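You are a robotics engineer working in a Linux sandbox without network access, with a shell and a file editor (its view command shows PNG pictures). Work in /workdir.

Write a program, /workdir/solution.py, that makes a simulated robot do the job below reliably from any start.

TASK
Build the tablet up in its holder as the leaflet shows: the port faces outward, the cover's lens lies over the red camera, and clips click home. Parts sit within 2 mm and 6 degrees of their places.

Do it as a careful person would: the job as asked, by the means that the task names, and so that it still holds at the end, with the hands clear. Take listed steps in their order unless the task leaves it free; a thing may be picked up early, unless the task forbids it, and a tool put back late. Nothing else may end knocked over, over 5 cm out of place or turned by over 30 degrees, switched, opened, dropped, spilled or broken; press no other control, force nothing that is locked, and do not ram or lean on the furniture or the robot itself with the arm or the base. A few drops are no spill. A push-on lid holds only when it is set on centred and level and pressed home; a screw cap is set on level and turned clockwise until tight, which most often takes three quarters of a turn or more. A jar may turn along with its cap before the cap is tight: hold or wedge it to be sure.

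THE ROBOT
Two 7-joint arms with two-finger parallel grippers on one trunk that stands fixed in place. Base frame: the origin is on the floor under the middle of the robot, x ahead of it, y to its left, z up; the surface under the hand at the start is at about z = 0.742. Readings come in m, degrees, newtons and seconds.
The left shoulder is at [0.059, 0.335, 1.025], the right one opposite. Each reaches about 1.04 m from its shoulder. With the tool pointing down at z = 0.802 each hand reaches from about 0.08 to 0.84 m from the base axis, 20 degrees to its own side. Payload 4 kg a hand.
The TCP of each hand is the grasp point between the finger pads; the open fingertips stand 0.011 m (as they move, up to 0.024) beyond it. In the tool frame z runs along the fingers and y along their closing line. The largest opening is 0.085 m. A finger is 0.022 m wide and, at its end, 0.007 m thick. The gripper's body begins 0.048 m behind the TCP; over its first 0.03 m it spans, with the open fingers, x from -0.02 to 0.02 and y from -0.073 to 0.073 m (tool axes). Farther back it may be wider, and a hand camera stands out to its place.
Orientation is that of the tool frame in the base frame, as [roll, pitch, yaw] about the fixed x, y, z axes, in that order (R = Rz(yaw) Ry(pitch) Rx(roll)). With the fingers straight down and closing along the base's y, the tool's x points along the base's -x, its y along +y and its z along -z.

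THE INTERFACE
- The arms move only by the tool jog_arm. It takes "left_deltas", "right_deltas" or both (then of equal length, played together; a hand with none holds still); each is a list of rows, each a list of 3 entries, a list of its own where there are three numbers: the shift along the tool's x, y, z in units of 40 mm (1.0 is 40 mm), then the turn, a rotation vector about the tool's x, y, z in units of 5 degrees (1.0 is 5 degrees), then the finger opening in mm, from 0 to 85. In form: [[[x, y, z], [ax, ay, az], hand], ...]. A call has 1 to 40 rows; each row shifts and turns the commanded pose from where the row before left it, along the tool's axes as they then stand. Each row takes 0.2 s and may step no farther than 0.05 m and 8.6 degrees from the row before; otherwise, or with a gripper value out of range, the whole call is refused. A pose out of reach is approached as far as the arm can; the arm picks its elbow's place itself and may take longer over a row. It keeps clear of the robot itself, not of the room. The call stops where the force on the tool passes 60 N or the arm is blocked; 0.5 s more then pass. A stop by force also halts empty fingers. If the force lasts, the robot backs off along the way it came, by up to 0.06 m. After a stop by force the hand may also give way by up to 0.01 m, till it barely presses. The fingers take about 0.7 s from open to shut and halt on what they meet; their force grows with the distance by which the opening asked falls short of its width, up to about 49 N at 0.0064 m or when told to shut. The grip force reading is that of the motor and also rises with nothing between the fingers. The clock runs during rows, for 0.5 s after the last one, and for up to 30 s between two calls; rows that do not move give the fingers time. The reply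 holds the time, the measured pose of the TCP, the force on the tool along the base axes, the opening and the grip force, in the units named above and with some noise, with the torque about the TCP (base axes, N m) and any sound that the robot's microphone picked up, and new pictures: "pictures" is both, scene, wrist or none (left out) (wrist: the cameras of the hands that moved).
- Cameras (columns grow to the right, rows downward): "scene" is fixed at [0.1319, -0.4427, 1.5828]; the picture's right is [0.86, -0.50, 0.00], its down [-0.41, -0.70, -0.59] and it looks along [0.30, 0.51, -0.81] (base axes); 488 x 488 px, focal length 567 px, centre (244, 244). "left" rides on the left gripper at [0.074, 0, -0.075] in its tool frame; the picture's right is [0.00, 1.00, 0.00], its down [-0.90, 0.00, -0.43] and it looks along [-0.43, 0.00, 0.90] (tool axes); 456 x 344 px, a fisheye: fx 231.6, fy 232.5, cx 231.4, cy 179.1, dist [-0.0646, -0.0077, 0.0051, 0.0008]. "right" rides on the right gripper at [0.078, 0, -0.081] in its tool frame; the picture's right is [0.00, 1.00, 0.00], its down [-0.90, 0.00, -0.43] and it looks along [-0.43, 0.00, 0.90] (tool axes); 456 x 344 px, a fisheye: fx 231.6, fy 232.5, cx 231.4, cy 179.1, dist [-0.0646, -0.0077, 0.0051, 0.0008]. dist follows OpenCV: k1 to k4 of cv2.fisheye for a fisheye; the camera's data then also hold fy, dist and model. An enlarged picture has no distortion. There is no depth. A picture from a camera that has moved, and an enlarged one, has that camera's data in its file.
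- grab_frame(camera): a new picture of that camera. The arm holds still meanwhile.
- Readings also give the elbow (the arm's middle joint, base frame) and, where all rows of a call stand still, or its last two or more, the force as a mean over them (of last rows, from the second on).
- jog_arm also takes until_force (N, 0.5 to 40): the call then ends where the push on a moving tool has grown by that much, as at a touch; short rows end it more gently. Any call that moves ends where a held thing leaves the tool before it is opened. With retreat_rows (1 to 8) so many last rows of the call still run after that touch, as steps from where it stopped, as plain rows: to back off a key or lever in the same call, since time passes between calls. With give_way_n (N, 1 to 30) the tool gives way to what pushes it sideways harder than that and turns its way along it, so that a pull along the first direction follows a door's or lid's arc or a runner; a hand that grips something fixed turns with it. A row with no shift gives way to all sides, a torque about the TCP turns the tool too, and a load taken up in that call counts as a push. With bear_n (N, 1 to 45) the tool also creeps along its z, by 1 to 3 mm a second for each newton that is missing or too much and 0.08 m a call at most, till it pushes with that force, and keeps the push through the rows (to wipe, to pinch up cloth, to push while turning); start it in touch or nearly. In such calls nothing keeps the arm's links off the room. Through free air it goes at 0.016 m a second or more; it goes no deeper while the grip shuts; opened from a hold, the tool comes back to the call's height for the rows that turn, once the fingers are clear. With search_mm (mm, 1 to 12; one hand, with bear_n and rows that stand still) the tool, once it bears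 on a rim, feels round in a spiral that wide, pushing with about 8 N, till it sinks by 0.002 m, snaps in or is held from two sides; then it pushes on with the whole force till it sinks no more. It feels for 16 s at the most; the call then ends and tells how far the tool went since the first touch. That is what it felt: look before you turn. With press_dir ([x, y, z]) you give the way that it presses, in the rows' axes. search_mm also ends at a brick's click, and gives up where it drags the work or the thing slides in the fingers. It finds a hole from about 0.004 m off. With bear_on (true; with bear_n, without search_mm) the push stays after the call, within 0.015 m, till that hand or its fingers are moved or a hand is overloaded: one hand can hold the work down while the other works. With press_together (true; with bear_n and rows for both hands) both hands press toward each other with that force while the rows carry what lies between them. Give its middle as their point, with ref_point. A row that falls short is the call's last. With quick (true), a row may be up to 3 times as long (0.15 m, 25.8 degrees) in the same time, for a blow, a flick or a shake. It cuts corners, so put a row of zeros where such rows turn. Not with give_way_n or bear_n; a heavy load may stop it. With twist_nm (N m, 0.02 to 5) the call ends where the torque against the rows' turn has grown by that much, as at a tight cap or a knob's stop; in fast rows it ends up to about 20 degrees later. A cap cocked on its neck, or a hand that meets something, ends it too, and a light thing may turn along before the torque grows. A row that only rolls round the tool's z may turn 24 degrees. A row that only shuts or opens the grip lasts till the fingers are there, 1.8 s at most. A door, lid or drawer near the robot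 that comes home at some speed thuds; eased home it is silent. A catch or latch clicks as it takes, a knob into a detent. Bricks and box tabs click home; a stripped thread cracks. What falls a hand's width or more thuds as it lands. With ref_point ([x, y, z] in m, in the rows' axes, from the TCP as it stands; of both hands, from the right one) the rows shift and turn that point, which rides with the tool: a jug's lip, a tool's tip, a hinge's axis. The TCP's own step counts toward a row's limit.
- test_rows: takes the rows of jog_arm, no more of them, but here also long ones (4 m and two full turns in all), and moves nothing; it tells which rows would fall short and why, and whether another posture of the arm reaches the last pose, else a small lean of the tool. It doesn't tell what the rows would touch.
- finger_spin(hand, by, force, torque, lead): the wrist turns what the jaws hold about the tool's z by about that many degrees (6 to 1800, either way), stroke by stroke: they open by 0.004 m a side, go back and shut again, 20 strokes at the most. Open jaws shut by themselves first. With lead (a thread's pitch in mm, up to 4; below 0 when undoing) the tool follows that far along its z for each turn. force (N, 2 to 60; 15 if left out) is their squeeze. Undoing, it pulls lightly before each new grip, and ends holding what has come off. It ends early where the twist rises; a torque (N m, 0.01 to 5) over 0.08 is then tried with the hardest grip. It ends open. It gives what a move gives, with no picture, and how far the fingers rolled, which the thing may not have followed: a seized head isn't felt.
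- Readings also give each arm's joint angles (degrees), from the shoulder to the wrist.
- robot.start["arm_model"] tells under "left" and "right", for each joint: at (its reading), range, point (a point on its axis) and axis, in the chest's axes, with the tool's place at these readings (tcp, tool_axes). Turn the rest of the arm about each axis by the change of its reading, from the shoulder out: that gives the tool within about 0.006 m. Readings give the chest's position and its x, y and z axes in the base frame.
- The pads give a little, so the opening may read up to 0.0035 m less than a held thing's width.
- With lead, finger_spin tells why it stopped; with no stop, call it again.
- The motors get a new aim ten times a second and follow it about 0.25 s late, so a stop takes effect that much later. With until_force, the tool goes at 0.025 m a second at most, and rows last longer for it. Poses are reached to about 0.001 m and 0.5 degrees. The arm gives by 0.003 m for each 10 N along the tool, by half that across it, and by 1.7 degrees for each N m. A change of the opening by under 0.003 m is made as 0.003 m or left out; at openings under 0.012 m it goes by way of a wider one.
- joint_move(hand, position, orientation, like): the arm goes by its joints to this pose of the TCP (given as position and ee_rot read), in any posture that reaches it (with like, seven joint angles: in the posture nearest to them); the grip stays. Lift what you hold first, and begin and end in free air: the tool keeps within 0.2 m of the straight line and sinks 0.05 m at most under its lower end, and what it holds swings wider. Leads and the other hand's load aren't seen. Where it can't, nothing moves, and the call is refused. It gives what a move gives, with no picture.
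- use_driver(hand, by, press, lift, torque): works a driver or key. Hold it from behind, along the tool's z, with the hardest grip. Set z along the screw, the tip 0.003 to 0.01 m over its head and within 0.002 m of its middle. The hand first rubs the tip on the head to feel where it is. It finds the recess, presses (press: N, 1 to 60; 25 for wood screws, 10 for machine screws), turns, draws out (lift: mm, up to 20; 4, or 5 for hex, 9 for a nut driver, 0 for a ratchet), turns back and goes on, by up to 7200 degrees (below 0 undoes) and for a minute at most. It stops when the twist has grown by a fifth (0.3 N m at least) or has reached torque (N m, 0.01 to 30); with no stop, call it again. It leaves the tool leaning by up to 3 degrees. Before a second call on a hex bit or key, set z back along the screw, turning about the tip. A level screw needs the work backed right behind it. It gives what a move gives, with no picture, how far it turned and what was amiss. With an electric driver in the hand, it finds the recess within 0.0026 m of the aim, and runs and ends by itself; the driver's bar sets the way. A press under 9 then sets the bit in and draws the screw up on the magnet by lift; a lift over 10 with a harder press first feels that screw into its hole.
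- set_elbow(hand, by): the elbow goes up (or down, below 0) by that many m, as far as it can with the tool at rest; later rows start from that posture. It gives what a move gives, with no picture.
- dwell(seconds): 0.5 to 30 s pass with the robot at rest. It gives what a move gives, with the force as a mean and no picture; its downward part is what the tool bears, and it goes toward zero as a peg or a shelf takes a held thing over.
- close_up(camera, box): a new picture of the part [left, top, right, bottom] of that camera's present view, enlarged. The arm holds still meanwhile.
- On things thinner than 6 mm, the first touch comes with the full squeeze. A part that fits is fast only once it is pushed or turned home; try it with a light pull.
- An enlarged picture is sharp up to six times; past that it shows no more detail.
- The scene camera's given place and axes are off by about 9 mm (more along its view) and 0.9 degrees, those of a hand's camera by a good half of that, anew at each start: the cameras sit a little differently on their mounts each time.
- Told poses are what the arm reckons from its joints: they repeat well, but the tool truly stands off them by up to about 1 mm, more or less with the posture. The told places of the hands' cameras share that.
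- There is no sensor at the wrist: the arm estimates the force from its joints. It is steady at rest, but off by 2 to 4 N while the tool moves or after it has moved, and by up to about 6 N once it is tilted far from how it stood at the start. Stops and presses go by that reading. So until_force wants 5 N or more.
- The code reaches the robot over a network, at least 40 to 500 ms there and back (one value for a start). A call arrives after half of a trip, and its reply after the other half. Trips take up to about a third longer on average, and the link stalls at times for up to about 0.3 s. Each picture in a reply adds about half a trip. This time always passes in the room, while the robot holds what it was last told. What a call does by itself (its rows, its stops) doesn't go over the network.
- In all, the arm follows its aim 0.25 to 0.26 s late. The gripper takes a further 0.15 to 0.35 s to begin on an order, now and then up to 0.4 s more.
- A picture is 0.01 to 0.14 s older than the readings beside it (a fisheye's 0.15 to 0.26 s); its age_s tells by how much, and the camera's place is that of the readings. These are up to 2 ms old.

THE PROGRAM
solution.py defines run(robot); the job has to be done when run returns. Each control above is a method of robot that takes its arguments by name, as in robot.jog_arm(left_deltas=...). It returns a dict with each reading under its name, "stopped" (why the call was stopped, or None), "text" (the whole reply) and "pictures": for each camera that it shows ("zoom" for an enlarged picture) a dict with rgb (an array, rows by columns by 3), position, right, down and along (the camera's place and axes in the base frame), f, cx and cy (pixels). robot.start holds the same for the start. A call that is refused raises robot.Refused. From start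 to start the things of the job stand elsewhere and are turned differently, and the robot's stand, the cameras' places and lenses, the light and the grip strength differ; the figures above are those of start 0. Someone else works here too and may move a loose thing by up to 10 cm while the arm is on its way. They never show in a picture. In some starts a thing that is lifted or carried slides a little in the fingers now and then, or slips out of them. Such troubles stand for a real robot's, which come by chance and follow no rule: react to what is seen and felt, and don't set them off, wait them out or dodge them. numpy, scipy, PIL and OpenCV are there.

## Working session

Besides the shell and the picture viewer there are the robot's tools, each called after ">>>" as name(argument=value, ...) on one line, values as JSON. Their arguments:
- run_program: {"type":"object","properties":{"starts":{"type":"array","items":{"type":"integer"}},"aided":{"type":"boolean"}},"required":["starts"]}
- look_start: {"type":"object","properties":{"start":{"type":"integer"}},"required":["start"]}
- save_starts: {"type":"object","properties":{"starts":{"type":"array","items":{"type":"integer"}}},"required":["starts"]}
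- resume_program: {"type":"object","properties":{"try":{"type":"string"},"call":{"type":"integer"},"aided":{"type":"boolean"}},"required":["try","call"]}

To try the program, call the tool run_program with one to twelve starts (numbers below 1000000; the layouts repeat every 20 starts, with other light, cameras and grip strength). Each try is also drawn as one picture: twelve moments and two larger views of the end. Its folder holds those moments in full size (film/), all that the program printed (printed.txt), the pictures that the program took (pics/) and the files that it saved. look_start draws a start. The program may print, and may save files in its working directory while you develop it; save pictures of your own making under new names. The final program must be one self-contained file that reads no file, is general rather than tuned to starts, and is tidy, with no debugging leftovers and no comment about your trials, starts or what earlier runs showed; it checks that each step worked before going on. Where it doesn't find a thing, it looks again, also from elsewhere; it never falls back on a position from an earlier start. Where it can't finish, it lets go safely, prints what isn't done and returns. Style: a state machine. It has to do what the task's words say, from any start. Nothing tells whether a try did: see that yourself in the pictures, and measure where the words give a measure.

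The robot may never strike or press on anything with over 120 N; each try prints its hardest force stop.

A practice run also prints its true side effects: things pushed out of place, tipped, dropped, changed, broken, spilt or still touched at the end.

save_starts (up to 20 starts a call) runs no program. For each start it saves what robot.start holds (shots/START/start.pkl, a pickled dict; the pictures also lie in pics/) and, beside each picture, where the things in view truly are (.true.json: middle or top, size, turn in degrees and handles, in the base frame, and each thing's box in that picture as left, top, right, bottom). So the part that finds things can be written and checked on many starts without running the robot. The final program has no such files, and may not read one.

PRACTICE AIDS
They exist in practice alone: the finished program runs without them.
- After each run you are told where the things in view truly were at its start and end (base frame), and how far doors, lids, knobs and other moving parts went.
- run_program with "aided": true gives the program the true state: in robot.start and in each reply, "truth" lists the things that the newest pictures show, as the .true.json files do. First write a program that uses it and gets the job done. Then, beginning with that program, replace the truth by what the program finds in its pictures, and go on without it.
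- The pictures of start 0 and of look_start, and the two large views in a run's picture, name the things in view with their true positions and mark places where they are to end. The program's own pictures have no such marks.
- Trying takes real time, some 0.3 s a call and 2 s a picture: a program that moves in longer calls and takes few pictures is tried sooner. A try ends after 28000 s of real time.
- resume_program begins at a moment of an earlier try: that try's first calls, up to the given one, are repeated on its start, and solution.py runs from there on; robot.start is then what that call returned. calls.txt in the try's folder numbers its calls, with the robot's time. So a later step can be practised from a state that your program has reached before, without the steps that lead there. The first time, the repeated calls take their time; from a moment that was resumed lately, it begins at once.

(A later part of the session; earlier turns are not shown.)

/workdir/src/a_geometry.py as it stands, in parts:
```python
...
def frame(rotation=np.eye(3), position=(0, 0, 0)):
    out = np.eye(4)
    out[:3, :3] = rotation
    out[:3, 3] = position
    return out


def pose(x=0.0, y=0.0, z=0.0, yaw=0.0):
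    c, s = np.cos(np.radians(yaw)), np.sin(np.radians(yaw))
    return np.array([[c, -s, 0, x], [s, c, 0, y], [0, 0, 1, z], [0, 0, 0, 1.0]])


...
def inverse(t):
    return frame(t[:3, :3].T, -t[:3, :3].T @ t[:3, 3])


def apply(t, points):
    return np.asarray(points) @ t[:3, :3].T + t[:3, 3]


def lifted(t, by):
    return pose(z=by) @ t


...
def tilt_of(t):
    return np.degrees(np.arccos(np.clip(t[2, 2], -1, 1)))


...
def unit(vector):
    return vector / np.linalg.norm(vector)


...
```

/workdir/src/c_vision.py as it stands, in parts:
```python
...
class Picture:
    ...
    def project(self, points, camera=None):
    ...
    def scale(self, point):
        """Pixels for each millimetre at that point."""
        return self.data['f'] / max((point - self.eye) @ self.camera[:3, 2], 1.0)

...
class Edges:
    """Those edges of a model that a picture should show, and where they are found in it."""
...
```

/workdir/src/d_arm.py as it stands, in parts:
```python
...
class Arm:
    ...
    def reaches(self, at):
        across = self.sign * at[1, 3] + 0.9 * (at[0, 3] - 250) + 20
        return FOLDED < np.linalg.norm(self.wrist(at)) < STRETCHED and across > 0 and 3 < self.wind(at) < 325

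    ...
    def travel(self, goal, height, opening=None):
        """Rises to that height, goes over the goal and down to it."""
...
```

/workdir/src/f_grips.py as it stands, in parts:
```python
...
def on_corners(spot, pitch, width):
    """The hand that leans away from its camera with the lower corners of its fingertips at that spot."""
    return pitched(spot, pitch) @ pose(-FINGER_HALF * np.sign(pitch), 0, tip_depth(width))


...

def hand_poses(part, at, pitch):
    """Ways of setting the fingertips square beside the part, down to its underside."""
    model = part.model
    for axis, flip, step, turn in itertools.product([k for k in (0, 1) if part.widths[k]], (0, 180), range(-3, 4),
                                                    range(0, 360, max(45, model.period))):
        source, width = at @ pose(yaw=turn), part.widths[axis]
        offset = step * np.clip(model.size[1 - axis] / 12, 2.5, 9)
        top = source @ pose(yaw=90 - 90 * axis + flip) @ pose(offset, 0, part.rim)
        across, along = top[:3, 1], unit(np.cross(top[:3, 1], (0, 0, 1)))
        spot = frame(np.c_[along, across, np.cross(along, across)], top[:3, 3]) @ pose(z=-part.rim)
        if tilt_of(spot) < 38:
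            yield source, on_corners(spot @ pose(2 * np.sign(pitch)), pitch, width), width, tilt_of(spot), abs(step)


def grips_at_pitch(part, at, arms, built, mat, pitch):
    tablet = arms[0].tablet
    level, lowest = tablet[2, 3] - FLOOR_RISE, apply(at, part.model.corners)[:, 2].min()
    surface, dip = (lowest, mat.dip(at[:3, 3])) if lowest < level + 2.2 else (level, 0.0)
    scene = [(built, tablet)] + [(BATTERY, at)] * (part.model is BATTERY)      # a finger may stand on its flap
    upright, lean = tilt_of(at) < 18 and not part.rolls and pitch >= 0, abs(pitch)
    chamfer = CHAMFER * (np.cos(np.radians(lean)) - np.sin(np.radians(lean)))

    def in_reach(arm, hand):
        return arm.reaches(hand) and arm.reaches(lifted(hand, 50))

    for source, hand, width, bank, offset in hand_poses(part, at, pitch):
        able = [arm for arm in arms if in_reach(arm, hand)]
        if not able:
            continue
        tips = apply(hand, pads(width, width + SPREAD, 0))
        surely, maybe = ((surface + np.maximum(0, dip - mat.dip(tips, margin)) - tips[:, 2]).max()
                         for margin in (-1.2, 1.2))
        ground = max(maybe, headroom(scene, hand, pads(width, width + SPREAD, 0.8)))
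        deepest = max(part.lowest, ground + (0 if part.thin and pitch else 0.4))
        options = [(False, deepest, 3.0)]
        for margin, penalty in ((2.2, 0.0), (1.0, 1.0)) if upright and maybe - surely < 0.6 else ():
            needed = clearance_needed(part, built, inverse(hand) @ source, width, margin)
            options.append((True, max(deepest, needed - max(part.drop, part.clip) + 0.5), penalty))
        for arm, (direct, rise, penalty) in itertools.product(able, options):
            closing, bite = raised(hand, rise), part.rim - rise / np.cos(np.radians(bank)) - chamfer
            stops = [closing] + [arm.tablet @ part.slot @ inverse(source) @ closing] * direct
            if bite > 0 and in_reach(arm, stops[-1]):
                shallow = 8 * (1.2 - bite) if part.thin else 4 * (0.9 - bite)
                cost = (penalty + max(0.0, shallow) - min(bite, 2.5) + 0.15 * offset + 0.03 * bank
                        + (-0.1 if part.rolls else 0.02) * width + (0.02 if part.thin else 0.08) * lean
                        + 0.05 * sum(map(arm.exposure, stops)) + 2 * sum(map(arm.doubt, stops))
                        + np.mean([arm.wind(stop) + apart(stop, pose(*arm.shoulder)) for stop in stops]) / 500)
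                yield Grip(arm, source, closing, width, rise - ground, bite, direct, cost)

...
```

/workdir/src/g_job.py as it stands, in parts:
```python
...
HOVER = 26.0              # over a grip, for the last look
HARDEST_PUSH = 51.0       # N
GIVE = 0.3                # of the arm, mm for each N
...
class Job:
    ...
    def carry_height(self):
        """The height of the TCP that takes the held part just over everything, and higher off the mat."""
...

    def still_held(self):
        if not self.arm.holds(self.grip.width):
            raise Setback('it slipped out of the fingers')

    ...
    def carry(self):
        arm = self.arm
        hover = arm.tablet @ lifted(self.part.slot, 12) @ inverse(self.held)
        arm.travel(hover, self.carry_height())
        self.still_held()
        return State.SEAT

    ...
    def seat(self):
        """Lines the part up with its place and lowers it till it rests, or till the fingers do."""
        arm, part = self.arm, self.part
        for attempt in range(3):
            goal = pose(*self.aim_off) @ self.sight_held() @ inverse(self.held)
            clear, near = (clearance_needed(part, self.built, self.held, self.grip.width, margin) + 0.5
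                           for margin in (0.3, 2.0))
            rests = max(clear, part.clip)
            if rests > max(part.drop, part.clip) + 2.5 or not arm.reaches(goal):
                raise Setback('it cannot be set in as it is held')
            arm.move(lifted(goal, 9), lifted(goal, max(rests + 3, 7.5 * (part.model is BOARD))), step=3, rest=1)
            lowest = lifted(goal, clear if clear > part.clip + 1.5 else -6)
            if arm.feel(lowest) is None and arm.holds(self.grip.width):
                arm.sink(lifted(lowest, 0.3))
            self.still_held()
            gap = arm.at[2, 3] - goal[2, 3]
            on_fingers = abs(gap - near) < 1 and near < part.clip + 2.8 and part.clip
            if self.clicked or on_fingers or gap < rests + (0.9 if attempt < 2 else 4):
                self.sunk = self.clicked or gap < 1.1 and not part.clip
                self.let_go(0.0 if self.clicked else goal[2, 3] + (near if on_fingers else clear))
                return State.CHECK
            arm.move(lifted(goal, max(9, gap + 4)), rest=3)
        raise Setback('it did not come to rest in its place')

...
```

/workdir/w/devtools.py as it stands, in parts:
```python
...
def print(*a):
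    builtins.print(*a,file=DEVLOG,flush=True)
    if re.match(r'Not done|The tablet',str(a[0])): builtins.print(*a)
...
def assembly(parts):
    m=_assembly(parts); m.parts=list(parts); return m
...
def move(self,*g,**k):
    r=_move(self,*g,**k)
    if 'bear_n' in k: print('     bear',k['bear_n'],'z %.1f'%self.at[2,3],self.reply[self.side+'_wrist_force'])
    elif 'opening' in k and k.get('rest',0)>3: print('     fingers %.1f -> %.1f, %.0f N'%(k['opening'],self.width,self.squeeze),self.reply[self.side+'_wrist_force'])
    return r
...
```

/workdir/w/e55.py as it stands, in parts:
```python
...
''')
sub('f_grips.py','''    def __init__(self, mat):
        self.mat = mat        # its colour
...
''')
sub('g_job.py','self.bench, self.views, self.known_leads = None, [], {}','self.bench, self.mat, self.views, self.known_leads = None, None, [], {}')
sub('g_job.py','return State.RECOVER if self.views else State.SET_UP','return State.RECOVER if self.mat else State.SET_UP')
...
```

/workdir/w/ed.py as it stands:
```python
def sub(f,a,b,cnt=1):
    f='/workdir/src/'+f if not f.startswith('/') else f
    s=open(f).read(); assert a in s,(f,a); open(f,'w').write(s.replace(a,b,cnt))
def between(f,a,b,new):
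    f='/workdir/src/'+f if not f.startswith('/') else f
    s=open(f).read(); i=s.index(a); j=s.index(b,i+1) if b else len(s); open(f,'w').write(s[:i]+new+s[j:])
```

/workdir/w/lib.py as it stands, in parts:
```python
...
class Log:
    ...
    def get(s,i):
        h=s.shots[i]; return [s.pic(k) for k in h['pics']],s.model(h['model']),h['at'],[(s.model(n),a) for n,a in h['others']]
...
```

View /workdir/w/a.png

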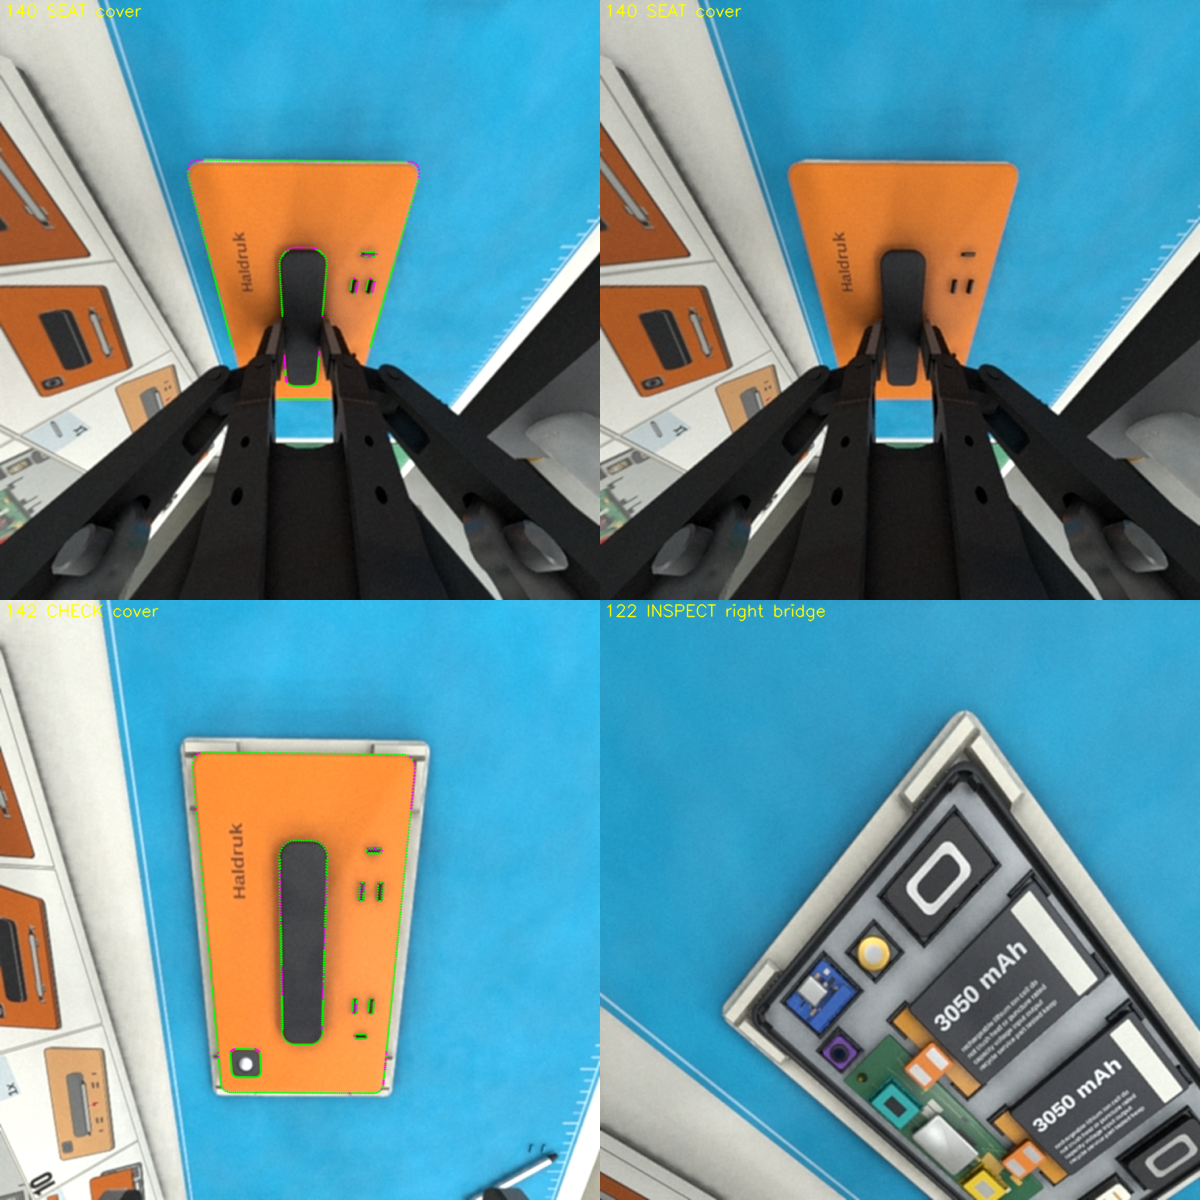

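```bash
cd /workdir && for f in runs/0[34]*/dev.txt; do awk -v f=$f '/^SEAT cover/{p=1} /^CHOOSE cover|^FINISH/{p=0} p&&/fit COVER|fit built|feel|offset/{s=$0; gsub(/ +/," ",s); gsub(/#[0-9]+ /,"",s); sub(/\[[^]]*\] yaw [^ ]+ tilt [^ ]+/,"",s); o=o" |"s} END{if(o) print substr(f,6,12), o}' $f; done | sed -E 's/fit //g; s/tips [0-9.]+ //g' | cut -c1-330
```

```text
031_start104  | COVER q=0.91  d [ 0.08 0.43 0.58 -0.55 -0.25 0.21] | built q=0.95  d [-1.3 -0.18 -0.05 -0. -0.02 -0.1 ] | feel 792.3 rel [ 0.51 -0.46 7.31] [-1.5, 0.8, 1.9] | built q=0.80  d [-0.57 -0.83 0.61 0.01 -0. -0.04] | offset cover [ 0.12 -0.4 -0.56 -0.16 -0.07 0.03] | feel 803.6 rel [ 0.18 -0.36 6.94] [-1.1, 1.9, 2.9]
031_start112  | COVER q=0.88  d [ 0.12 0.64 0.22 -0.97 -0.26 -0.06] | built q=0.98  d [-0.8 0.01 0. -0.01 -0. -0.33] | feel 793.3 rel [-0.27 -0.22 7.57] [1.8, -1.5, 4.9] | built q=0.70  d [ 0.1 0.35 0.8 -0.02 -0.03 -0.22] | offset cover [-0.02 -0.91 -0.62 -0.14 0.03 -0.09] | feel 803.4 rel [ 0.31 -0.4 6.93] [-1.3, 0.6, 3.7]
031_start117  | COVER q=0.97  d [ 0.3 0.17 0.55 -0.18 -0.53 -0.13] | built q=0.97  d [-1.2 -0.74 -0.05 -0. -0.02 0.04] | feel 792.0 rel [ 0.13 -0.31 6.85] [-3.0, -2.2, 3.4] | built q=1.00  d [-1.05 -0.23 0.6 0.01 0.01 0.06] | offset cover [-0.34 -0.35 0.54 0.25 -0.1 -0.09] | feel 803.5 rel [0.54 0.05 6.42] [-1.4, -2.4, 3.0]
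031_start118  | COVER q=0.95  d [-0. 0.52 0.47 -0.36 -0.45 0.18] | built q=0.98  d [-1.6 -0.26 -0.07 0. -0.03 0.08] | feel 792.1 rel [ 0.02 -0.31 7.03] [-2.6, -0.2, 2.4] | built q=0.97  d [-0.6 -0.2 0.64 -0.02 -0. 0.06] | offset cover [-0.51 -0.16 -0.26 0.02 -0.14 -0.1 ] | feel 803.6 rel [ 0.74 -0.1 7.09] [-0.9, -0.2, 3.4]
031_start119  | COVER q=0.96  d [ 0.2 0.47 -0.35 -0.37 0.05 0.13] | built q=1.00  d [ 0.3 -0.5 0.03 -0.01 0.01 -0.26] | feel 791.6 rel [ 0.08 -0.26 6.12] [0.1, -0.4, 2.9] | built q=0.92  d [ 0.04 -0.54 0.71 -0.02 -0.01 -0.07] | offset cover [-0.14 -0.58 0.02 -0.01 0.12 -0.01] | feel 803.4 rel [ 0.49 -0.16 6.73] [-0.3, 2.2, 3.6]
038_start10/  | COVER q=0.88  d [-0.01 0.72 0.18 -0.56 -0.71 0.23] | built q=0.97  d [-1.04 0.55 -0.04 0.01 -0.02 0.25] | feel 793.8 rel [-0.21 0.2 7.28] [-0.2, 0.0, 3.0] | built q=0.72  d [ 0.51 0.32 0.58 -0.03 -0.01 0.26] | offset cover [-0.67 0.25 -0.52 0.13 -0.3 -0.19] | feel 804.8 rel [0.42 0.22 7.04] [-2.3, 0.5, 4.8]
038_start3/d  | COVER q=0.95  d [ 0.29 0.36 0.29 -0.33 -0.18 -0.09] | built q=0.98  d [ 0.05 0.09 -0.06 0. -0.03 -0.01] | feel 795.8 rel [ 0.52 -0.32 10.07] [1.2, 1.7, 2.8] | COVER q=0.94  d [ 0.01 -0.53 0.48 -1.78 -0.09 -0.13] | built q=1.00  d [ 0. -0.27 -0.07 -0. -0.04 -0.02] | feel 795.2 rel [ 0.13 -0.23 9.97] [2.4, 0.0, 3.2
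039_start10/  | COVER q=0.90  d [ 0.24 0.47 -0.13 -0.42 -0.14 0.15] | built q=1.00  d [-0.55 0.23 -0.03 0. -0.01 0.08] | feel 793.7 rel [ 0.46 -0.23 6.87] [0.3, -1.4, 3.1] | built q=0.85  d [ 0.67 0.16 0.71 0.04 -0.01 0.01] | offset cover [-0.59 0.66 -0.79 0. -0.19 -0.19] | feel 804.8 rel [ 0.39 -0.04 6.73] [-2.0, -1.5, 5.0]
039_start15/  | COVER q=0.93  d [ 0.26 -0.33 0.18 -0.12 -0.17 0.08] | built q=0.98  d [ 1.1 0.24 -0.03 -0. 0.01 0.03] | feel 792.2 rel [ 0.31 -0.51 7.04] [-0.4, -0.5, 2.2] | built q=0.83  d [ 0.73 -0.05 0.67 0.04 0.02 -0.01] | offset cover [ 0.38 0.6 -0.3 -0.08 -0.22 -0.04] | feel 804.0 rel [-0.11 -0.28 7.06] [-1.4, 0.0, 4.7]
039_start3/d  | COVER q=0.94  d [ 0.19 -0.04 0.56 -0.44 -0.03 0.06] | built q=1.00  d [ 0.02 0.24 -0.09 0. -0.04 0.05] | feel 792.3 rel [ 0.04 -0.46 7.2 ] [1.2, 1.2, 1.5] | built q=0.99  d [ 0.9 0.29 0.74 0.01 -0.01 0.05] | offset cover [ 0.03 -0.53 -0.17 -0.06 -0.13 0.04] | feel 803.7 rel [ 0.31 -0.56 7.11] [1.0, 2.3, 2.4]
044_start300  | COVER q=0.89  d [ 0.17 0.03 0.69 -0.36 -0.35 -0.07] | built q=0.98  d [ 0.16 -0.25 -0.06 -0. -0.03 0.1 ] | feel 792.6 rel [ 0.14 -0.11 7.19] [-1.3, 0.2, 2.7] | built q=0.71  d [ 0.94 -0.65 0.69 0.03 -0.02 -0.04] | offset cover [ 0.05 0.52 -0.54 0.02 -0.12 0.25] | feel 804.2 rel [ 0.98 -0.21 6.83] [0.6, 1.6, 2.6]
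044_start302  | COVER q=0.89  d [ 0.42 -0.62 0.5 -0.68 -0.44 0.13] | built q=0.98  d [-1.12 -0.21 -0.04 0. -0.02 0.13] | feel 793.1 rel [ 0.27 -0.32 7.9 ] [-0.9, -3.1, 2.0] | COVER q=0.90  d [ 0.19 -0.06 -0.16 -0.38 -0.07 -0.01] | built q=0.99  d [-1.16 -0.35 0.01 -0. 0. 0.04] | feel 793.0 rel [-0.24 -0.39 7.6 ] [0.1, -2.5, 2.0]
044_start305  | COVER q=0.97  d [ 0.59 0.24 0.29 -0.33 -0.18 -0.04] | built q=1.00  d [-0.49 -0.36 0.07 -0. 0.03 0.07] | feel 791.9 rel [-0.02 -0.32 6.72] [0.5, -1.2, 3.2] | built q=0.82  d [-0.85 -0.42 0.73 0. -0.02 0.1 ] | offset cover [-0.14 -0.74 0.21 0.01 0.28 0.13] | feel 803.4 rel [ 0.32 -0.36 6.95] [-0.2, -2.0, 2.6]
044_start308  | COVER q=0.86  d [ 0.15 0.06 0.44 -0.21 -0.62 -0.07] | built q=1.00  d [-1.32 -0.75 -0.07 -0. -0.03 0.13] | feel 793.2 rel [ 0.07 -0.24 7.37] [-1.0, 0.3, 4.0] | built q=0.77  d [-0.31 0.37 0.7 0.01 -0.01 0.22] | offset cover [-0.5 -0.28 -0.88 0.17 -0.12 0.03] | feel 804.2 rel [0.95 0.17 6.82] [-0.2, 0.0, 2.9]
044_start312  | COVER q=0.96  d [ 0.34 0.27 0.29 -0.54 -0.16 0.12] | built q=1.00  d [-1.42 0.12 -0.12 0.01 -0.05 0.19] | feel 792.6 rel [ 0.07 -0.3 6.74] [1.4, 1.3, 2.6] | built q=0.98  d [-0.56 0.07 0.69 -0.01 -0. 0.18] | offset cover [-0.63 -0.01 -0.28 0.14 -0.05 0.17] | feel 803.6 rel [0.8 0.09 6.76] [-0.3, 1.0, 4.3]
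044_start317  | COVER q=0.97  d [ 0.16 -0.26 0.3 -0.29 -0.61 -0.03] | built q=0.26  d [ 1.08 -1.51 0. -0. 0. -0.03] | feel 792.7 rel [0.01 0.29 6.62] [-0.3, 0.0, 3.6] | built q=0.97  d [-0.51 -0.08 0.6 -0.01 -0.01 0.29] | offset cover [ 0.75 0.62 -0.2 0.2 -0.28 0.02] | feel 804.3 rel [0.34 0.04 6.54] [-1.9, -0.7, 5.2]
045_start303  | COVER q=0.98  d [ 0. 0.56 0.21 -0.55 -0.35 0.07] | built q=1.00  d [-0.61 0.04 -0.07 0. -0.03 0.16] | feel 791.8 rel [ 0.71 -0.3 6.94] [1.2, 0.5, 2.9] | built q=0.99  d [ 0.1 -0.2 0.55 -0.03 0. 0.18] | offset cover [-0.03 0.17 0.08 -0.05 -0.21 0.1 ] | feel 803.5 rel [ 0.86 -0.39 7.02] [0.0, -0.3, 3.1]
045_start309  | COVER q=0.90  d [ 0.26 0.11 -3.95 -0.44 -0.37 0.09] | built q=0.98  d [-0.47 -0.33 -0.04 -0. -0.02 -0.02] | feel 796.5 rel [ 0.71 -0.29 7.05] [1.1, -2.2, 1.5] | built q=0.74  d [-0.13 0.24 0.63 0.03 -0.03 -0.02] | offset cover [-0.35 -0.2 -0.42 -0.11 0.14 0.07] | feel 803.1 rel [ 0.78 -0.39 6.36] [-1.1, 0.2, 4.0]
045_start310  | COVER q=0.97  d [ 0.53 0.58 0.99 -0.35 -0.36 0.11] | built q=0.99  d [-1.42 -0.87 -0.11 0. -0.05 0.1 ] | feel 791.4 rel [0.3 0.35 6.67] [0.3, -0.3, 0.4] | built q=0.99  d [-0.68 -0.93 0.56 -0.02 0.01 0. ] | offset cover [-0.41 0.14 -0.18 0.01 0.03 0.03] | feel 803.8 rel [0.01 0.03 6.85] [-1.0, -1.1, 1.7]
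046_start304  | COVER q=0.98  d [-0.06 0.06 0.49 -0.08 -0.33 0.03] | built q=1.00  d [-1.4 -0.55 -0.15 0. -0.07 0.11] | feel 792.0 rel [ 0.74 -0.18 6.99] [-0.3, -2.3, 5.2] | built q=0.99  d [-1.24 -0.01 0.77 0.01 -0. 0.12] | offset cover [-0.6 0.57 -0.12 0.18 -0.01 0.06] | feel 804.0 rel [ 0.23 -0.09 6.97] [-1.8, -0.6, 7.4]
046_start307  | COVER q=0.88  d [ 1.49 0.07 0.34 -0.05 0.29 -0.03] | built q=0.00  d [0. 0. 0. 0. 0. 0.] | feel 793.2 rel [ 0.66 -1.26 7.56] [-0.2, -2.6, 0.9] | built q=0.98  d [ 0.21 -0.39 0.7 0.01 0. -0.02] | offset cover [-0.89 0.73 -0.59 -0.02 -0.17 0.07] | feel 803.5 rel [0.35 0.33 6.82] [-1.1, -1.0, 4.9]
046_start311  | COVER q=0.95  d [ 0.66 0.12 0.32 -0.45 -0.13 0.1 ] | built q=1.00  d [-1.28 0.53 -0.04 -0. -0.02 -0.17] | feel 792.4 rel [0.59 0.65 6.98] [-0.1, -1.2, 1.9] | built q=0.77  d [-0.37 -0.22 0.82 0.01 -0.04 -0.16] | offset cover [-0.49 0.91 0.05 -0.03 -0.16 -0.08] | feel 804.1 rel [ 0.43 -0.31 6.93] [-1.4, -0.6, 2.1]
```

```bash
cd /workdir && cat w/lib.py | head -60; grep -n -B9 -A14 "not seen there" runs/046_start311/dev.txt | cut -c1-200
```

```text
import glob,json,pickle,time,os
for _f in sorted(glob.glob('/workdir/src/[a-z]_*.py')): exec(compile(open(_f).read(),_f,'exec'))
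np.set_printoptions(suppress=True,precision=2,linewidth=160)
def load(f):
    j=json.load(open(f.replace('.png','.json')))
    j={k:(np.array(v) if isinstance(v,list) else v) for k,v in j.items()}
    j['rgb']=cv2.imread(f)[...,::-1].copy(); j['name']=f.split('/')[-1][:3]
    return j
def zooms(run): return [load(f) for f in sorted(glob.glob(f'/workdir/runs/{run}*/pics/*zoom.png'))]
def save(f,im): cv2.imwrite(f,np.clip(im,0,255).astype(np.uint8)[...,::-1])
def overlay(pic,model,at,others=(),k=2,reach=0.5):
    e=Edges(pic,model,at,others); e.find(at,reach)
    im=cv2.resize(np.clip(pic.data['rgb']*1.3,0,255).astype(np.uint8),None,fx=k,fy=k,interpolation=cv2.INTER_CUBIC)
    if len(e.points):
      for p,er,w,t in zip(pic.project(apply(at,e.points)),e.errors(at),e.weight,e.trust):
        good=abs(er)<max(0.3,0.7/e.scale) and w>0.2*t
        cv2.circle(im,tuple(int(v) for v in ((p*k-0.5)*16)),14,(0,255,0) if good else (255,0,255),-1,cv2.LINE_AA,4)
    return im
def tile(ims,cols):
    H=max(i.shape[0] for i in ims);W=max(i.shape[1] for i in ims)
    M=np.zeros(((len(ims)+cols-1)//cols*H,cols*W,3),np.uint8)
    for k,i in enumerate(ims): M[k//cols*H:k//cols*H+i.shape[0],k%cols*W:k%cols*W+i.shape[1]]=np.clip(i,0,255)
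    return M
def orthoview(pic,O,u0,u1,v0,v1,s,z=0,step=5):
    g=lattice(u0+(np.arange(int((u1-u0)*s))+.5)/s,v1-(np.arange(int((v1-v0)*s))+.5)/s,z)
    m=np.float32(pic.project(apply(O,g))-0.5)
    im=np.clip(cv2.remap(pic.data['rgb'],m[...,0],m[...,1],cv2.INTER_CUBIC)*1.25,0,255).astype(np.uint8); o=im.copy()
    if not step: return im
    for u in np.arange(np.ceil(u0/step)*step,u1,step):
        x=int((u-u0)*s); cv2.line(o,(x,0),(x,im.shape[0]),(255,0,255),1)
        for a in (im,o): cv2.putText(a,'%g'%u,(x+2,10),0,0.35,(255,255,255),1)
    for v in np.arange(np.ceil(v0/step)*step,v1,step):
        y=int((v1-v)*s); cv2.line(o,(0,y),(im.shape[1],y),(255,0,255),1)
        for a in (im,o): cv2.putText(a,'%g'%v,(2,y-2),0,0.35,(255,255,255),1)
    return cv2.addWeighted(im,0.6,o,0.4,0)
def pics18():
    C=pickle.load(open('/workdir/w/cals.pkl','rb'))
    return {d['name']:Picture(d,C['18l' if int(d['name'])<120 else '18r'][0]) for d in zooms('005')}
NAMES={'tablet speaker':'SPEAKER','antenna block':'ANTENNA','vibration motor':'MOTOR','charging port board':'PORT','large camera':'LARGE_CAMERA','small camera':'SMALL_CAMERA','tablet main board':'BOARD','tablet battery':'BATTERY','battery bridge':'BRIDGE','shield can':'SHIELD','card reader':'READER','modem module':'MODEM','tablet back cover':'COVER','tablet pen':'PEN'}
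def truth(k):
    out={}
    for c in ('scene','left','right'):
        for t in json.load(open(f'/workdir/shots/{k%20}/pics/000_{c}.true.json'))['things']:
            if t['name'] in NAMES: out[(t['name'],tuple(t['centre']))]=t
    return [(NAMES[t['name']],pose(t['centre'][0]*1e3,t['centre'][1]*1e3,t['foot_top_z'][0]*1e3,t['yaw']),t['tilt']) for t in out.values()]
def colours(pic,model,at):
    g=lattice(np.arange(-model.size[0]/2,model.size[0]/2,0.4),np.arange(-model.size[1]/2,model.size[1]/2,0.4),model.face).reshape(-1,3)
    P=apply(at,g); idx,_,top=cast([(model,at)],pic.eye,P-pic.eye)
    px=pic.project(P); ok=pic.inside(px)&top&(idx>=0)
    col=np.concatenate([pic.sample(c[None])[0] for c in np.array_split(px,len(px)//30000+1)]); nm=np.array([s.colour for s in model.solids])[idx]
    return {n:np.median(col[ok&(nm==n)],0) for n in set(nm[ok])}
def shots(run):
    out=pickle.load(open(glob.glob(f'/workdir/runs/{run}*/shots.pkl')[0],'rb'))
    for i,s in enumerate(out):
        p=Picture(dict(s['data'],rgb=cv2.imdecode(s['png'],1)[...,::-1]),gain=s['gain']); p.camera=s['camera']; p.hand=s['hand']; p.width=s['width']
        if s['hand'] is not None: p.blockers=[(fingers(s['width']),s['hand'])]
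        s['pic']=p; s['m']=globals().get(s['model']); s['o']=[(globals()[n],a) for n,a in s['others'] if n in globals()]; s['i']=i
    return out
class Log:
    def __init__(s,run):
41-     #20 fit built q=0.71 [570.12  39.33 754.28] yaw -90.0 tilt 0.0 d [-0.22 -0.16 -0.01  0.   -0.   -0.03]
42-     offset left speaker [  0.32  -0.06   0.05   0.    -0.05 179.82]
43-CHOOSE left speaker [call 82, 194 s, cpu 53]
44-FIND right speaker [call 82, 194 s, cpu 53]
45-     pinpoint 0.83
46-     #21 fit_freely SPEAKER q=0.87 [376.57 124.6  742.51] yaw 123.5 tilt 0.2 d [0.05 0.12 0.01 0.17 0.   0.68]
47-APPROACH right speaker [call 84, 199 s, cpu 56]
48-     #22 fit_freely SPEAKER q=0.01 [376.51 124.84 742.5 ] yaw 123.0 tilt 0.2 d [ 0.23 -0.08 -0.    0.    0.   -0.43]
49-     #23 fit_freely SPEAKER q=0.01 [376.54 124.58 742.68] yaw 123.5 tilt 0.4 d [-0.    0.03  0.18  0.2   0.01 -0.  ]
50:right speaker, approach: it is not seen there from close by
51-RECOVER right speaker [call 86, 205 s, cpu 57]
52-FIND right speaker [call 87, 207 s, cpu 57]
53-     leads [(449.0, 93.0, 742.0, 109), (284.0, 130.0, 740.0, 89), (284.0, 105.0, 740.0, 82), (297.0, 132.0, 740.0, 157), (284.0, 21.0, 740.0, 95)]
54-     pinpoint 0.84
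55-     #24 fit_freely SPEAKER q=0.87 [448.65  93.12 742.52] yaw 108.7 tilt 0.1 d [-0.03  0.08  0.03  0.12  0.   -0.43]
56-APPROACH right speaker [call 93, 224 s, cpu 66]
57-     #25 fit_freely SPEAKER q=0.91 [448.71  92.85 742.52] yaw 108.8 tilt 0.1 d [-0.27  0.03 -0.    0.01 -0.03  0.05]
58-PICK right speaker [call 95, 230 s, cpu 67]
59-     grip left hand [448.71  92.85 769.12] yaw 19 rel [ 0.   0.  26.6  0.   0.  90. ] w 22.0 room 2.7 bite 2.8 True cost -0.90 expo 0
60-     feel 765.7 tips 742.1 rel [ 0.79 -0.05  5.61] [1.4, -0.5, 1.7]
61-     fingers 17.0 -> 21.9, 20 N [2.0, -0.7, -1.4]
62-CARRY right speaker [call 102, 241 s, cpu 67]
63-SEAT right speaker [call 103, 244 s, cpu 67]
64-     #26 fit SPEAKER q=0.99 [541.03 -42.24 766.51] yaw -90.0 tilt 0.3 d [ 0.53  0.6   0.15  0.11 -0.19 -0.16]
--
265-     offset card reader [  0.03  -0.01   0.02   0.09   0.03 179.8 ]
266-CHOOSE card reader [call 294, 701 s, cpu 217]
267-     leads [(450.0, -286.0, 742.0, 82), (375.0, 123.0, 742.0, 33), (368.0, 249.0, 742.0, 25), (386.0, -141.0, 742.0, 124), (508.0, -299.0, 742.0, 0)]
268-FIND shield can [call 294, 701 s, cpu 224]
269-     pinpoint 0.73
270-     #85 fit_freely SHIELD q=0.78 [ 449.13 -286.96  742.49] yaw 79.4 tilt 0.4 d [-0.94  0.52 -0.   -0.34 -0.09 -0.  ]
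271-APPROACH shield can [call 299, 719 s, cpu 226]
272-     #86 fit_freely SHIELD q=0.88 [ 449.56 -286.24  742.48] yaw 79.4 tilt 0.3 d [ 0.79 -0.29 -0.01  0.1  -0.14 -0.  ]
273-     #87 fit_freely SHIELD q=0.76 [ 449.29 -287.42  739.34] yaw 79.4 tilt 12.0 d [-0.43 -0.23 -3.15  0.72 12.04  0.02]
274:shield can, approach: it is not seen there from close by
275-RECOVER shield can [call 301, 724 s, cpu 227]
276-FIND shield can [call 302, 726 s, cpu 228]
277-     pinpoint 0.72
278-     #88 fit_freely SHIELD q=0.82 [ 449.99 -287.23  742.22] yaw 79.7 tilt 0.1 d [-0.3  -0.21 -0.07  0.04  0.03  0.24]
279-APPROACH shield can [call 304, 733 s, cpu 231]
280-     #89 fit_freely SHIELD q=0.73 [ 449.58 -287.14  742.16] yaw 79.5 tilt 0.2 d [ 0.02  0.42 -0.06  0.14  0.11 -0.19]
281-PICK shield can [call 306, 740 s, cpu 237]
282-     grip right hand [ 458.83 -288.86  768.88] yaw -11 rel [  0.    -9.41  26.71  19.61  19.61 -88.44] w 30.0 room 0.9 bite 2.9 True cost 1.85 expo 0
283-     feel 767.5 tips 744.7 rel [ 0.37 -0.14  6.03] [0.5, 0.8, 6.1]
284-     fingers 25.0 -> 30.0, 19 N [0.8, 0.0, 2.3]
285-CARRY shield can [call 312, 752 s, cpu 237]
286-SEAT shield can [call 313, 758 s, cpu 237]
287-     #90 fit SHIELD q=0.77 [610.86  38.64 767.57] yaw -90.7 tilt 0.5 d [-0.27 -0.09 -0.34 -0.18  0.23 -0.64]
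288-     #91 fit built q=0.51 [569.32  39.59 754.1 ] yaw -89.9 tilt 0.0 d [-0.83  0.4   0.01  0.01  0.    0.03]
```

```bash
cd /workdir && grep -n -B14 -A3 "slipped" runs/046_start304/dev.txt | cut -c1-220; cat w/ed.py; cat w/t68.py
```

```text
86-     offset large camera [-0.4  -0.33  0.09  0.13  0.   89.9 ]
87-CHOOSE large camera [call 123, 320 s, cpu 70]
88-     leads [(265.0, 349.0, 740.0, 26), (357.0, 149.0, 742.0, 113), (411.0, 197.0, 742.0, 113), (341.0, 215.0, 742.0, 139), (421.0, 95.0, 742.0, 139)]
89-FIND antenna [call 123, 320 s, cpu 78]
90-     pinpoint 0.74
91-     #34 fit_freely ANTENNA q=0.82 [263.29 348.37 740.29] yaw 28.5 tilt 0.1 d [-0.09 -0.04 -0.06 -0.08 -0.08 -0.55]
92-APPROACH antenna [call 126, 340 s, cpu 80]
93-     #35 fit_freely ANTENNA q=0.97 [263.35 348.37 740.24] yaw 28.3 tilt 0.1 d [ 0.05 -0.03 -0.04  0.15 -0.   -0.2 ]
94-PICK antenna [call 128, 346 s, cpu 81]
95-     grip left hand [264.41 346.4  770.41] yaw -62 rel [ -0.     2.24  30.16 -19.61  19.61  88.44] w 12.0 room 1.6 bite 1.6 True cost 1.64 expo 0
96-     feel 768.6 tips 744.5 rel [-0.11  0.1   5.91] [-1.7, 0.5, 6.0]
97-     fingers 7.0 -> 12.0, 19 N [-1.4, -0.7, 1.2]
98-CARRY antenna [call 134, 357 s, cpu 81]
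99-   [135] STOP stopped in row 11 (left hand): the held thing left the tool; the commanded pose is now the measured one
100:antenna, carry: it slipped out of the fingers
101-RECOVER antenna [call 135, 360 s, cpu 81]
102-FIND antenna [call 136, 362 s, cpu 81]
103-     leads [(367.0, 303.0, 742.0, 148), (334.0, 385.0, 742.0, 87), (357.0, 153.0, 742.0, 113), (372.0, 385.0, 742.0, 96), (365.0, 390.0, 742.0, 87)]
--
230-     #65 fit built q=0.85 [520.35  89.6  754.13] yaw -89.9 tilt 0.0 d [ 0.28 -0.33 -0.02 -0.    0.01 -0.04]
231-     offset vibration motor [-0.44  0.74  0.03  0.12 -0.24 75.4 ]
232-CHOOSE vibration motor [call 271, 683 s, cpu 147]
233-     leads [(394.0, -95.0, 742.0, -91), (332.0, 416.0, 742.0, 0), (570.0, 442.0, 742.0, 0), (405.0, 418.0, 742.0, 4)]
234-FIND main board [call 271, 683 s, cpu 168]
235-     pinpoint 0.52
236-     #66 fit_freely BOARD q=0.70 [393.59 -95.7  742.4 ] yaw -90.2 tilt 1.3 d [-0.14  0.53  0.05  1.06 -0.82 -0.78]
237-APPROACH main board [call 273, 710 s, cpu 177]
238-     #67 fit_freely BOARD q=0.61 [393.46 -95.99 742.71] yaw -90.1 tilt 1.3 d [ 0.29 -0.13  0.3   0.25  0.76  0.07]
239-PICK main board [call 275, 722 s, cpu 179]
240-     grip left hand [ 393.44 -103.08  768.54] yaw 90 rel [  7.09   0.    25.84 -38.96   0.   175.73] w 30.0 room 0.0 bite 1.3 True cost 1.32 expo 0
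241-     feel 767.7 tips 744.9 rel [0.26 0.18 5.68] [-0.6, -0.8, 8.1]
242-     fingers 28.0 -> 30.0, 20 N [-0.9, -0.3, 7.3]
243-CARRY main board [call 282, 736 s, cpu 179]
244:main board, carry: it slipped out of the fingers
245-RECOVER main board [call 283, 740 s, cpu 179]
246-   [284] STOP stopped in row 1 (left hand): the held thing left the tool; the commanded pose is now the measured one
247-FIND main board [call 285, 742 s, cpu 179]
def sub(f,a,b,cnt=1):
    f='/workdir/src/'+f if not f.startswith('/') else f
    s=open(f).read(); assert a in s,(f,a); open(f,'w').write(s.replace(a,b,cnt))
def between(f,a,b,new):
    f='/workdir/src/'+f if not f.startswith('/') else f
    s=open(f).read(); i=s.index(a); j=s.index(b,i+1) if b else len(s); open(f,'w').write(s[:i]+new+s[j:])
from lib import *
import sys
def job(run):
    L=Log(run); j=fake_job(L)
    P=[L.pic(v[0]) for v in L.L['views']]; T=L.L['cal']['left']['tablet']
    pts,n=TABLET.box.outline(3); ar=apply(T,np.c_[pts+20*n,np.full(len(pts),-FLOOR_RISE)])
    col=np.median(np.concatenate([p.sample(p.project(ar[None]))[0][p.inside(p.project(ar))] for p in P]),0)
    j.mat=Mat(col,P,T); j.bench=Bench(col)
    for v in L.L['views']: j.bench.note(L.pic(v[0]),v[1],v[2])
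    return j
runs={0:'044_start300',1:'031_start101',2:'044_start302',3:'045_start303',4:'045_start304',5:'044_start305',7:'037_start7',8:'044_start308',9:'045_start309',10:'045_start310',11:'037_start11',12:'044_start312',13:'034_start113',14:'034_start114',15:'034_start115',18:'031_start118'}
if __name__=='__main__':
  for k,r in runs.items():
    j=job(r)
    for n,at,tilt in truth(k):
        if at[2,3]<741.4:
            m=globals()[n]; i=next(i for i,p in enumerate(PARTS) if p.model is m)
            j.done=PARTS[:i]; j.built=assembly(j.done); j.begin(PARTS[i]); a=j.resting(at)
            t=time.process_time(); g=j.best_grip(a,j.arms); t=time.process_time()-t
            s='%d %s (%.0f,%.0f) yaw %.0f t%.0f z %.1f even %d: '%(k,n,*at[:2,3],yaw_of(at),tilt,a[2,3],j.mat.is_even(apply(a,m.corners)))
            if g is None: print(s,'NONE'); continue
            tips=apply(g.hand,pads(g.width,g.width+SPREAD,0)); low=tips[tips[:,2]<tips[:,2].min()+1.5]
            print(s,g.arm.side,'yaw %.0f pitch %.0f w %.0f room %.1f bite %.1f'%(yaw_of(g.hand),tilt_of(g.hand),g.width,g.room,g.bite),g.direct,'tips z %.1f'%tips[:,2].min(),'on mat %.2f'%np.mean(j.mat.dip(low)==0),'%.1fs'%t)
  j=job('045_start304'); j.done=PARTS[:3]; j.built=assembly(j.done); j.begin(PARTS[3])
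  for y in range(-20,100,10):
    g=j.best_grip(j.resting(pose(264.6,356,742,y)),j.arms); print(y,g and (g.arm.side,round(yaw_of(g.hand)),untwist(inverse(levelled(g.hand))@g.hand)[4].round(),g.width,round(g.bite,1),g.direct))
```

```bash
cd /workdir/w && sed -n 60,100p lib.py && cat > t69.py <<'EOF'
from lib import *
L=Log('046_start307'); P,m,at,o=L.get(140); p=P[0]; T=o[0][1]
print(p.data['f'],p.image.shape,p.data['cx'],p.data['cy'], inverse(p.hand)@at)
built=assembly(PARTS[:15])
for sh in (0,30,45,60):
    Ts=pose(*(-sh*p.hand[:2,0]))@T
    e=Edges(p,built,Ts,[(COVER,at)]); 
    print(sh,len(e.points),e.trust.sum(),e.points[:,0].min() if len(e.points) else 0,e.points[:,0].max() if len(e.points) else 0, p.project(apply(Ts,np.array([[100,0,0],[-100,0,0]]))),p.scale(apply(Ts,(85,0,0))))
EOF
python3 t69.py
```

```text
    def __init__(s,run):
        s.dir=min(glob.glob(f'/workdir/runs/{run}*'),key=len); s.L=pickle.load(open(s.dir+'/log.pkl','rb')); s.shots=s.L['shots']; s.cache={}
    def pic(s,i):
        if i not in s.cache:
            d=s.L['pics'][i]; p=Picture(dict(d['data'],rgb=cv2.imdecode(d['png'],1)[...,::-1]),gain=d['gain']); p.camera=d['camera']; p.hand=d['hand']; p.width=d['width']
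            if d['hand'] is not None: p.blockers=[(fingers(d['width']),d['hand'])]
            s.cache[i]=p
        return s.cache[i]
    def model(s,n):
        if isinstance(n,str) and '/' in n: return next(s.model for p in PARTS if p.model is globals()[n[:-2]] for s,k in zip(stand_ins(p),(2,1,3)) if k==int(n[-1]))
        if isinstance(n,str): return globals()[n]
        k=tuple(n)
        if k not in s.cache: s.cache[k]=assembly([PARTS[i] for i in n])
        return s.cache[k]
    def get(s,i):
        h=s.shots[i]; return [s.pic(k) for k in h['pics']],s.model(h['model']),h['at'],[(s.model(n),a) for n,a in h['others']]
def label(im,t):
    im=np.ascontiguousarray(im); cv2.putText(im,t,(4,16),0,0.55,(255,255,0),1,cv2.LINE_AA); return im
def fake_job(L,done=()):
    k=int(L.dir.split('start')[-1]); st=pickle.load(open(f'/workdir/shots/{k%20}/start.pkl','rb'))
    class R: start=st
    j=Job(R)
    for a in j.arms:
        for n in ('mount','gain','tablet','camera'): setattr(a,n,L.L['cal'][a.side][n])
    j.done=[PARTS[i] for i in done]; j.built=assembly(j.done); j.bench=Bench(L.L.get("mat",(38,112,140))); j.bench.busy=np.float32(L.L['busy'])/255
    return j
106.3 (456, 456, 3) 227.8 227.8 [[ -1.    -0.01  -0.01  -1.57]
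 [  0.01  -1.    -0.    -0.06]
 [ -0.01  -0.     1.   -34.85]
 [  0.     0.     0.     1.  ]]
0 0 0.0 0 0 [[231.32 139.31]
 [228.75 288.04]] 1.0480067865877998
30 680 379.40000000000003 79.15 111.75 [[231.85  90.56]
 [228.81 275.35]] 1.1984174704147972
45 1166 616.75 63.97325613055645 111.75 [[232.18  60.06]
 [228.85 268.26]] 1.2910647378618867
60 1339 778.0 50.15833333333333 107.30982238051654 [[232.57  23.97]
 [228.88 260.58]] 1.3992369600280954
```

```bash
cd /workdir/w && cat > e56.py <<'EOF'
from ed import *
between('f_grips.py','def hand_poses','def grips_at_pitch','''def hand_poses(part, at, pitch):
    """Ways of setting the fingertips square beside the part, down to its underside.

    With each comes the height that the pads lose where their corners stand beyond the flat of the part's side.
    """
    model, sign, slope = part.model, np.sign(pitch), np.tan(np.radians(abs(pitch)))
    for axis, flip, step, turn in itertools.product([k for k in (0, 1) if part.widths[k]], (0, 180), range(-3, 4),
                                                    range(0, 360, max(45, model.period))):
        source, width, length = at @ pose(yaw=turn), part.widths[axis], model.size[1 - axis]
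        flat = length / 2 - model.solids[0].radius
        offset, lead = step * np.clip(length / 12, 2.5, 9), min(2.0, flat + 0.7)
        top = source @ pose(yaw=90 - 90 * axis + flip) @ pose(offset, 0, part.rim)
        across, along = top[:3, 1], unit(np.cross(top[:3, 1], (0, 0, 1)))
        spot = frame(np.c_[along, across, np.cross(along, across)], top[:3, 3]) @ pose(sign * lead, 0, -part.rim)
        corner = sign * offset + lead
        loss = max(0.0, (corner - flat) * slope, (-corner - flat) / slope) if pitch else 0.0
        if tilt_of(spot) < 38:
            yield source, on_corners(spot, pitch, width), width, tilt_of(spot), abs(step), loss


''')
sub('f_grips.py','for source, hand, width, bank, offset in hand_poses','for source, hand, width, bank, offset, loss in hand_poses')
sub('f_grips.py','''        if not able:
            continue''','''        if not able or loss > part.rim - chamfer:
            continue''')
sub('f_grips.py','np.cos(np.radians(bank)) - chamfer\n','np.cos(np.radians(bank)) - chamfer - loss\n')
sub('g_job.py','''        hover = arm.tablet @ lifted(self.part.slot, 12) @ inverse(self.held)
        arm.travel(hover, self.carry_height())
''','''        arm.travel(self.lookout(arm.tablet @ lifted(self.part.slot, 12) @ inverse(self.held)), self.carry_height())
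''')
sub('g_job.py','''            arm.move(lifted(goal, max(9, gap + 4)), rest=3)
''','''            above = lifted(goal, max(9, gap + 4))
            arm.move(above, self.lookout(above), rest=3)
''')
sub('g_job.py','''    def still_held(self):''','''    def lookout(self, hand):
        """That pose over the held part's place; the cover is held aside, so that the camera sees the tablet past it."""
        aside = pose(*(PEEP * hand[:2, 0])) @ hand
        return aside if self.part.model is COVER and self.arm.reaches(aside) else hand

    def still_held(self):''')
sub('g_job.py','''HARDEST_PUSH =''','''PEEP = 40.0               # so much of the tablet stays in view while the cover is lined up
HARDEST_PUSH =''')
EOF
python3 e56.py && awk 'length>120 {print FILENAME": "FNR}' ../src/*.py; time python3 t68.py
```

```text
0 BRIDGE (265,16) yaw 77 t0 z 740.7 even 0:  left yaw -13 pitch 25 w 14 room 0.4 bite 2.9 True tips z 741.1 on mat 0.00 2.5s
1 ANTENNA (258,65) yaw 3 t0 z 740.0 even 1:  left yaw 93 pitch 13 w 12 room 2.9 bite 1.7 True tips z 743.1 on mat 0.00 0.9s
1 SHIELD (670,-373) yaw -72 t0 z 740.0 even 1:  right yaw 108 pitch 25 w 17 room 0.9 bite 2.8 True tips z 740.9 on mat 0.00 1.9s
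2 SPEAKER (372,280) yaw 149 t9 z 739.9 even 0:  left yaw 59 pitch 0 w 22 room 0.7 bite 2.8 True tips z 742.6 on mat 0.50 1.1s
3 BATTERY (688,-230) yaw -96 t0 z 739.8 even 1:  right yaw -6 pitch 0 w 48 room 2.1 bite 2.4 True tips z 741.9 on mat 0.00 1.1s
3 MODEM (262,-56) yaw -10 t0 z 739.8 even 1:  right yaw -10 pitch 25 w 13 room 1.9 bite 1.8 True tips z 741.7 on mat 0.00 1.5s
4 ANTENNA (263,348) yaw -152 t0 z 740.4 even 1:  left yaw -62 pitch 25 w 12 room 1.6 bite 1.6 True tips z 744.0 on mat 0.09 0.4s
4 BRIDGE (265,-2) yaw -109 t0 z 740.4 even 0:  left yaw -19 pitch 25 w 14 room 0.4 bite 2.9 True tips z 740.8 on mat 0.00 2.5s
5 BRIDGE (359,86) yaw 160 t0 z 739.8 even 1:  left yaw 70 pitch 25 w 14 room 0.4 bite 2.9 True tips z 740.2 on mat 0.00 2.1s
7 MOTOR (261,-5) yaw 68 t0 z 740.0 even 1:  left yaw -22 pitch 0 w 13 room 0.7 bite 1.8 True tips z 742.7 on mat 0.03 5.7s
7 LARGE_CAMERA (263,174) yaw -56 t0 z 740.0 even 1:  left yaw 34 pitch 13 w 15 room 2.6 bite 2.7 True tips z 742.5 on mat 0.00 1.3s
8 READER (605,-203) yaw 165 t10 z 742.7 even 0:  right yaw -15 pitch 0 w 13 room 0.4 bite 2.6 False tips z 743.1 on mat 1.00 0.8s
9 BRIDGE (266,176) yaw 123 t6 z 740.1 even 0:  left yaw 33 pitch 25 w 14 room 0.4 bite 2.9 True tips z 740.5 on mat 0.00 1.0s
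10 ANTENNA (361,-22) yaw 173 t0 z 739.5 even 1:  left yaw 83 pitch 13 w 12 room 1.2 bite 1.7 True tips z 742.7 on mat 0.13 1.9s
11 MOTOR (312,-167) yaw 24 t0 z 739.8 even 1:  right yaw 24 pitch 0 w 13 room 0.7 bite 1.8 True tips z 742.5 on mat 0.07 4.3s
11 MODEM (313,-49) yaw 3 t0 z 739.8 even 1:  left yaw 3 pitch 25 w 13 room 1.9 bite 1.8 True tips z 741.7 on mat 0.00 2.3s
12 MODEM (365,90) yaw -150 t6 z 740.2 even 0:  left yaw 30 pitch 12 w 13 room 1.5 bite 1.9 True tips z 741.6 on mat 0.00 2.2s
13 MOTOR (312,-60) yaw -172 t0 z 740.0 even 1:  right yaw 8 pitch 0 w 13 room 0.7 bite 1.8 True tips z 742.7 on mat 0.08 6.0s
14 SHIELD (712,-301) yaw -177 t0 z 740.2 even 1:  right yaw -177 pitch 25 w 17 room 0.9 bite 2.8 True tips z 741.1 on mat 0.00 1.9s
15 ANTENNA (361,-277) yaw -19 t0 z 739.0 even 1:  right yaw -109 pitch 13 w 12 room 1.2 bite 1.7 True tips z 742.2 on mat 0.09 1.3s
15 LARGE_CAMERA (365,49) yaw -2 t0 z 739.0 even 1:  left yaw -2 pitch 25 w 15 room 3.0 bite 2.6 True tips z 742.1 on mat 0.00 3.9s
18 MODEM (312,22) yaw -50 t0 z 739.8 even 1:  left yaw 40 pitch 13 w 18 room 1.5 bite 1.9 True tips z 741.3 on mat 0.00 2.3s
-20 ('left', 70, np.float64(25.0), 12, np.float64(1.6), True)
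-10 ('left', 80, np.float64(25.0), 12, np.float64(1.6), True)
0 ('left', 90, np.float64(25.0), 12, np.float64(1.6), True)
10 ('left', 10, np.float64(12.0), 28, np.float64(4.5), False)
20 ('left', -70, np.float64(25.0), 12, np.float64(1.6), True)
30 ('left', -60, np.float64(25.0), 12, np.float64(1.6), True)
40 ('left', -50, np.float64(25.0), 12, np.float64(1.6), True)
50 ('left', 50, np.float64(25.0), 28, np.float64(2.9), False)
60 ('left', 60, np.float64(25.0), 28, np.float64(2.9), False)
70 ('left', 70, np.float64(25.0), 28, np.float64(2.9), False)
80 ('left', 80, np.float64(25.0), 28, np.float64(2.9), False)
90 ('left', 90, np.float64(25.0), 28, np.float64(0.4), False)
real	1m12.433s
user	1m10.415s
sys	0m2.467s
```

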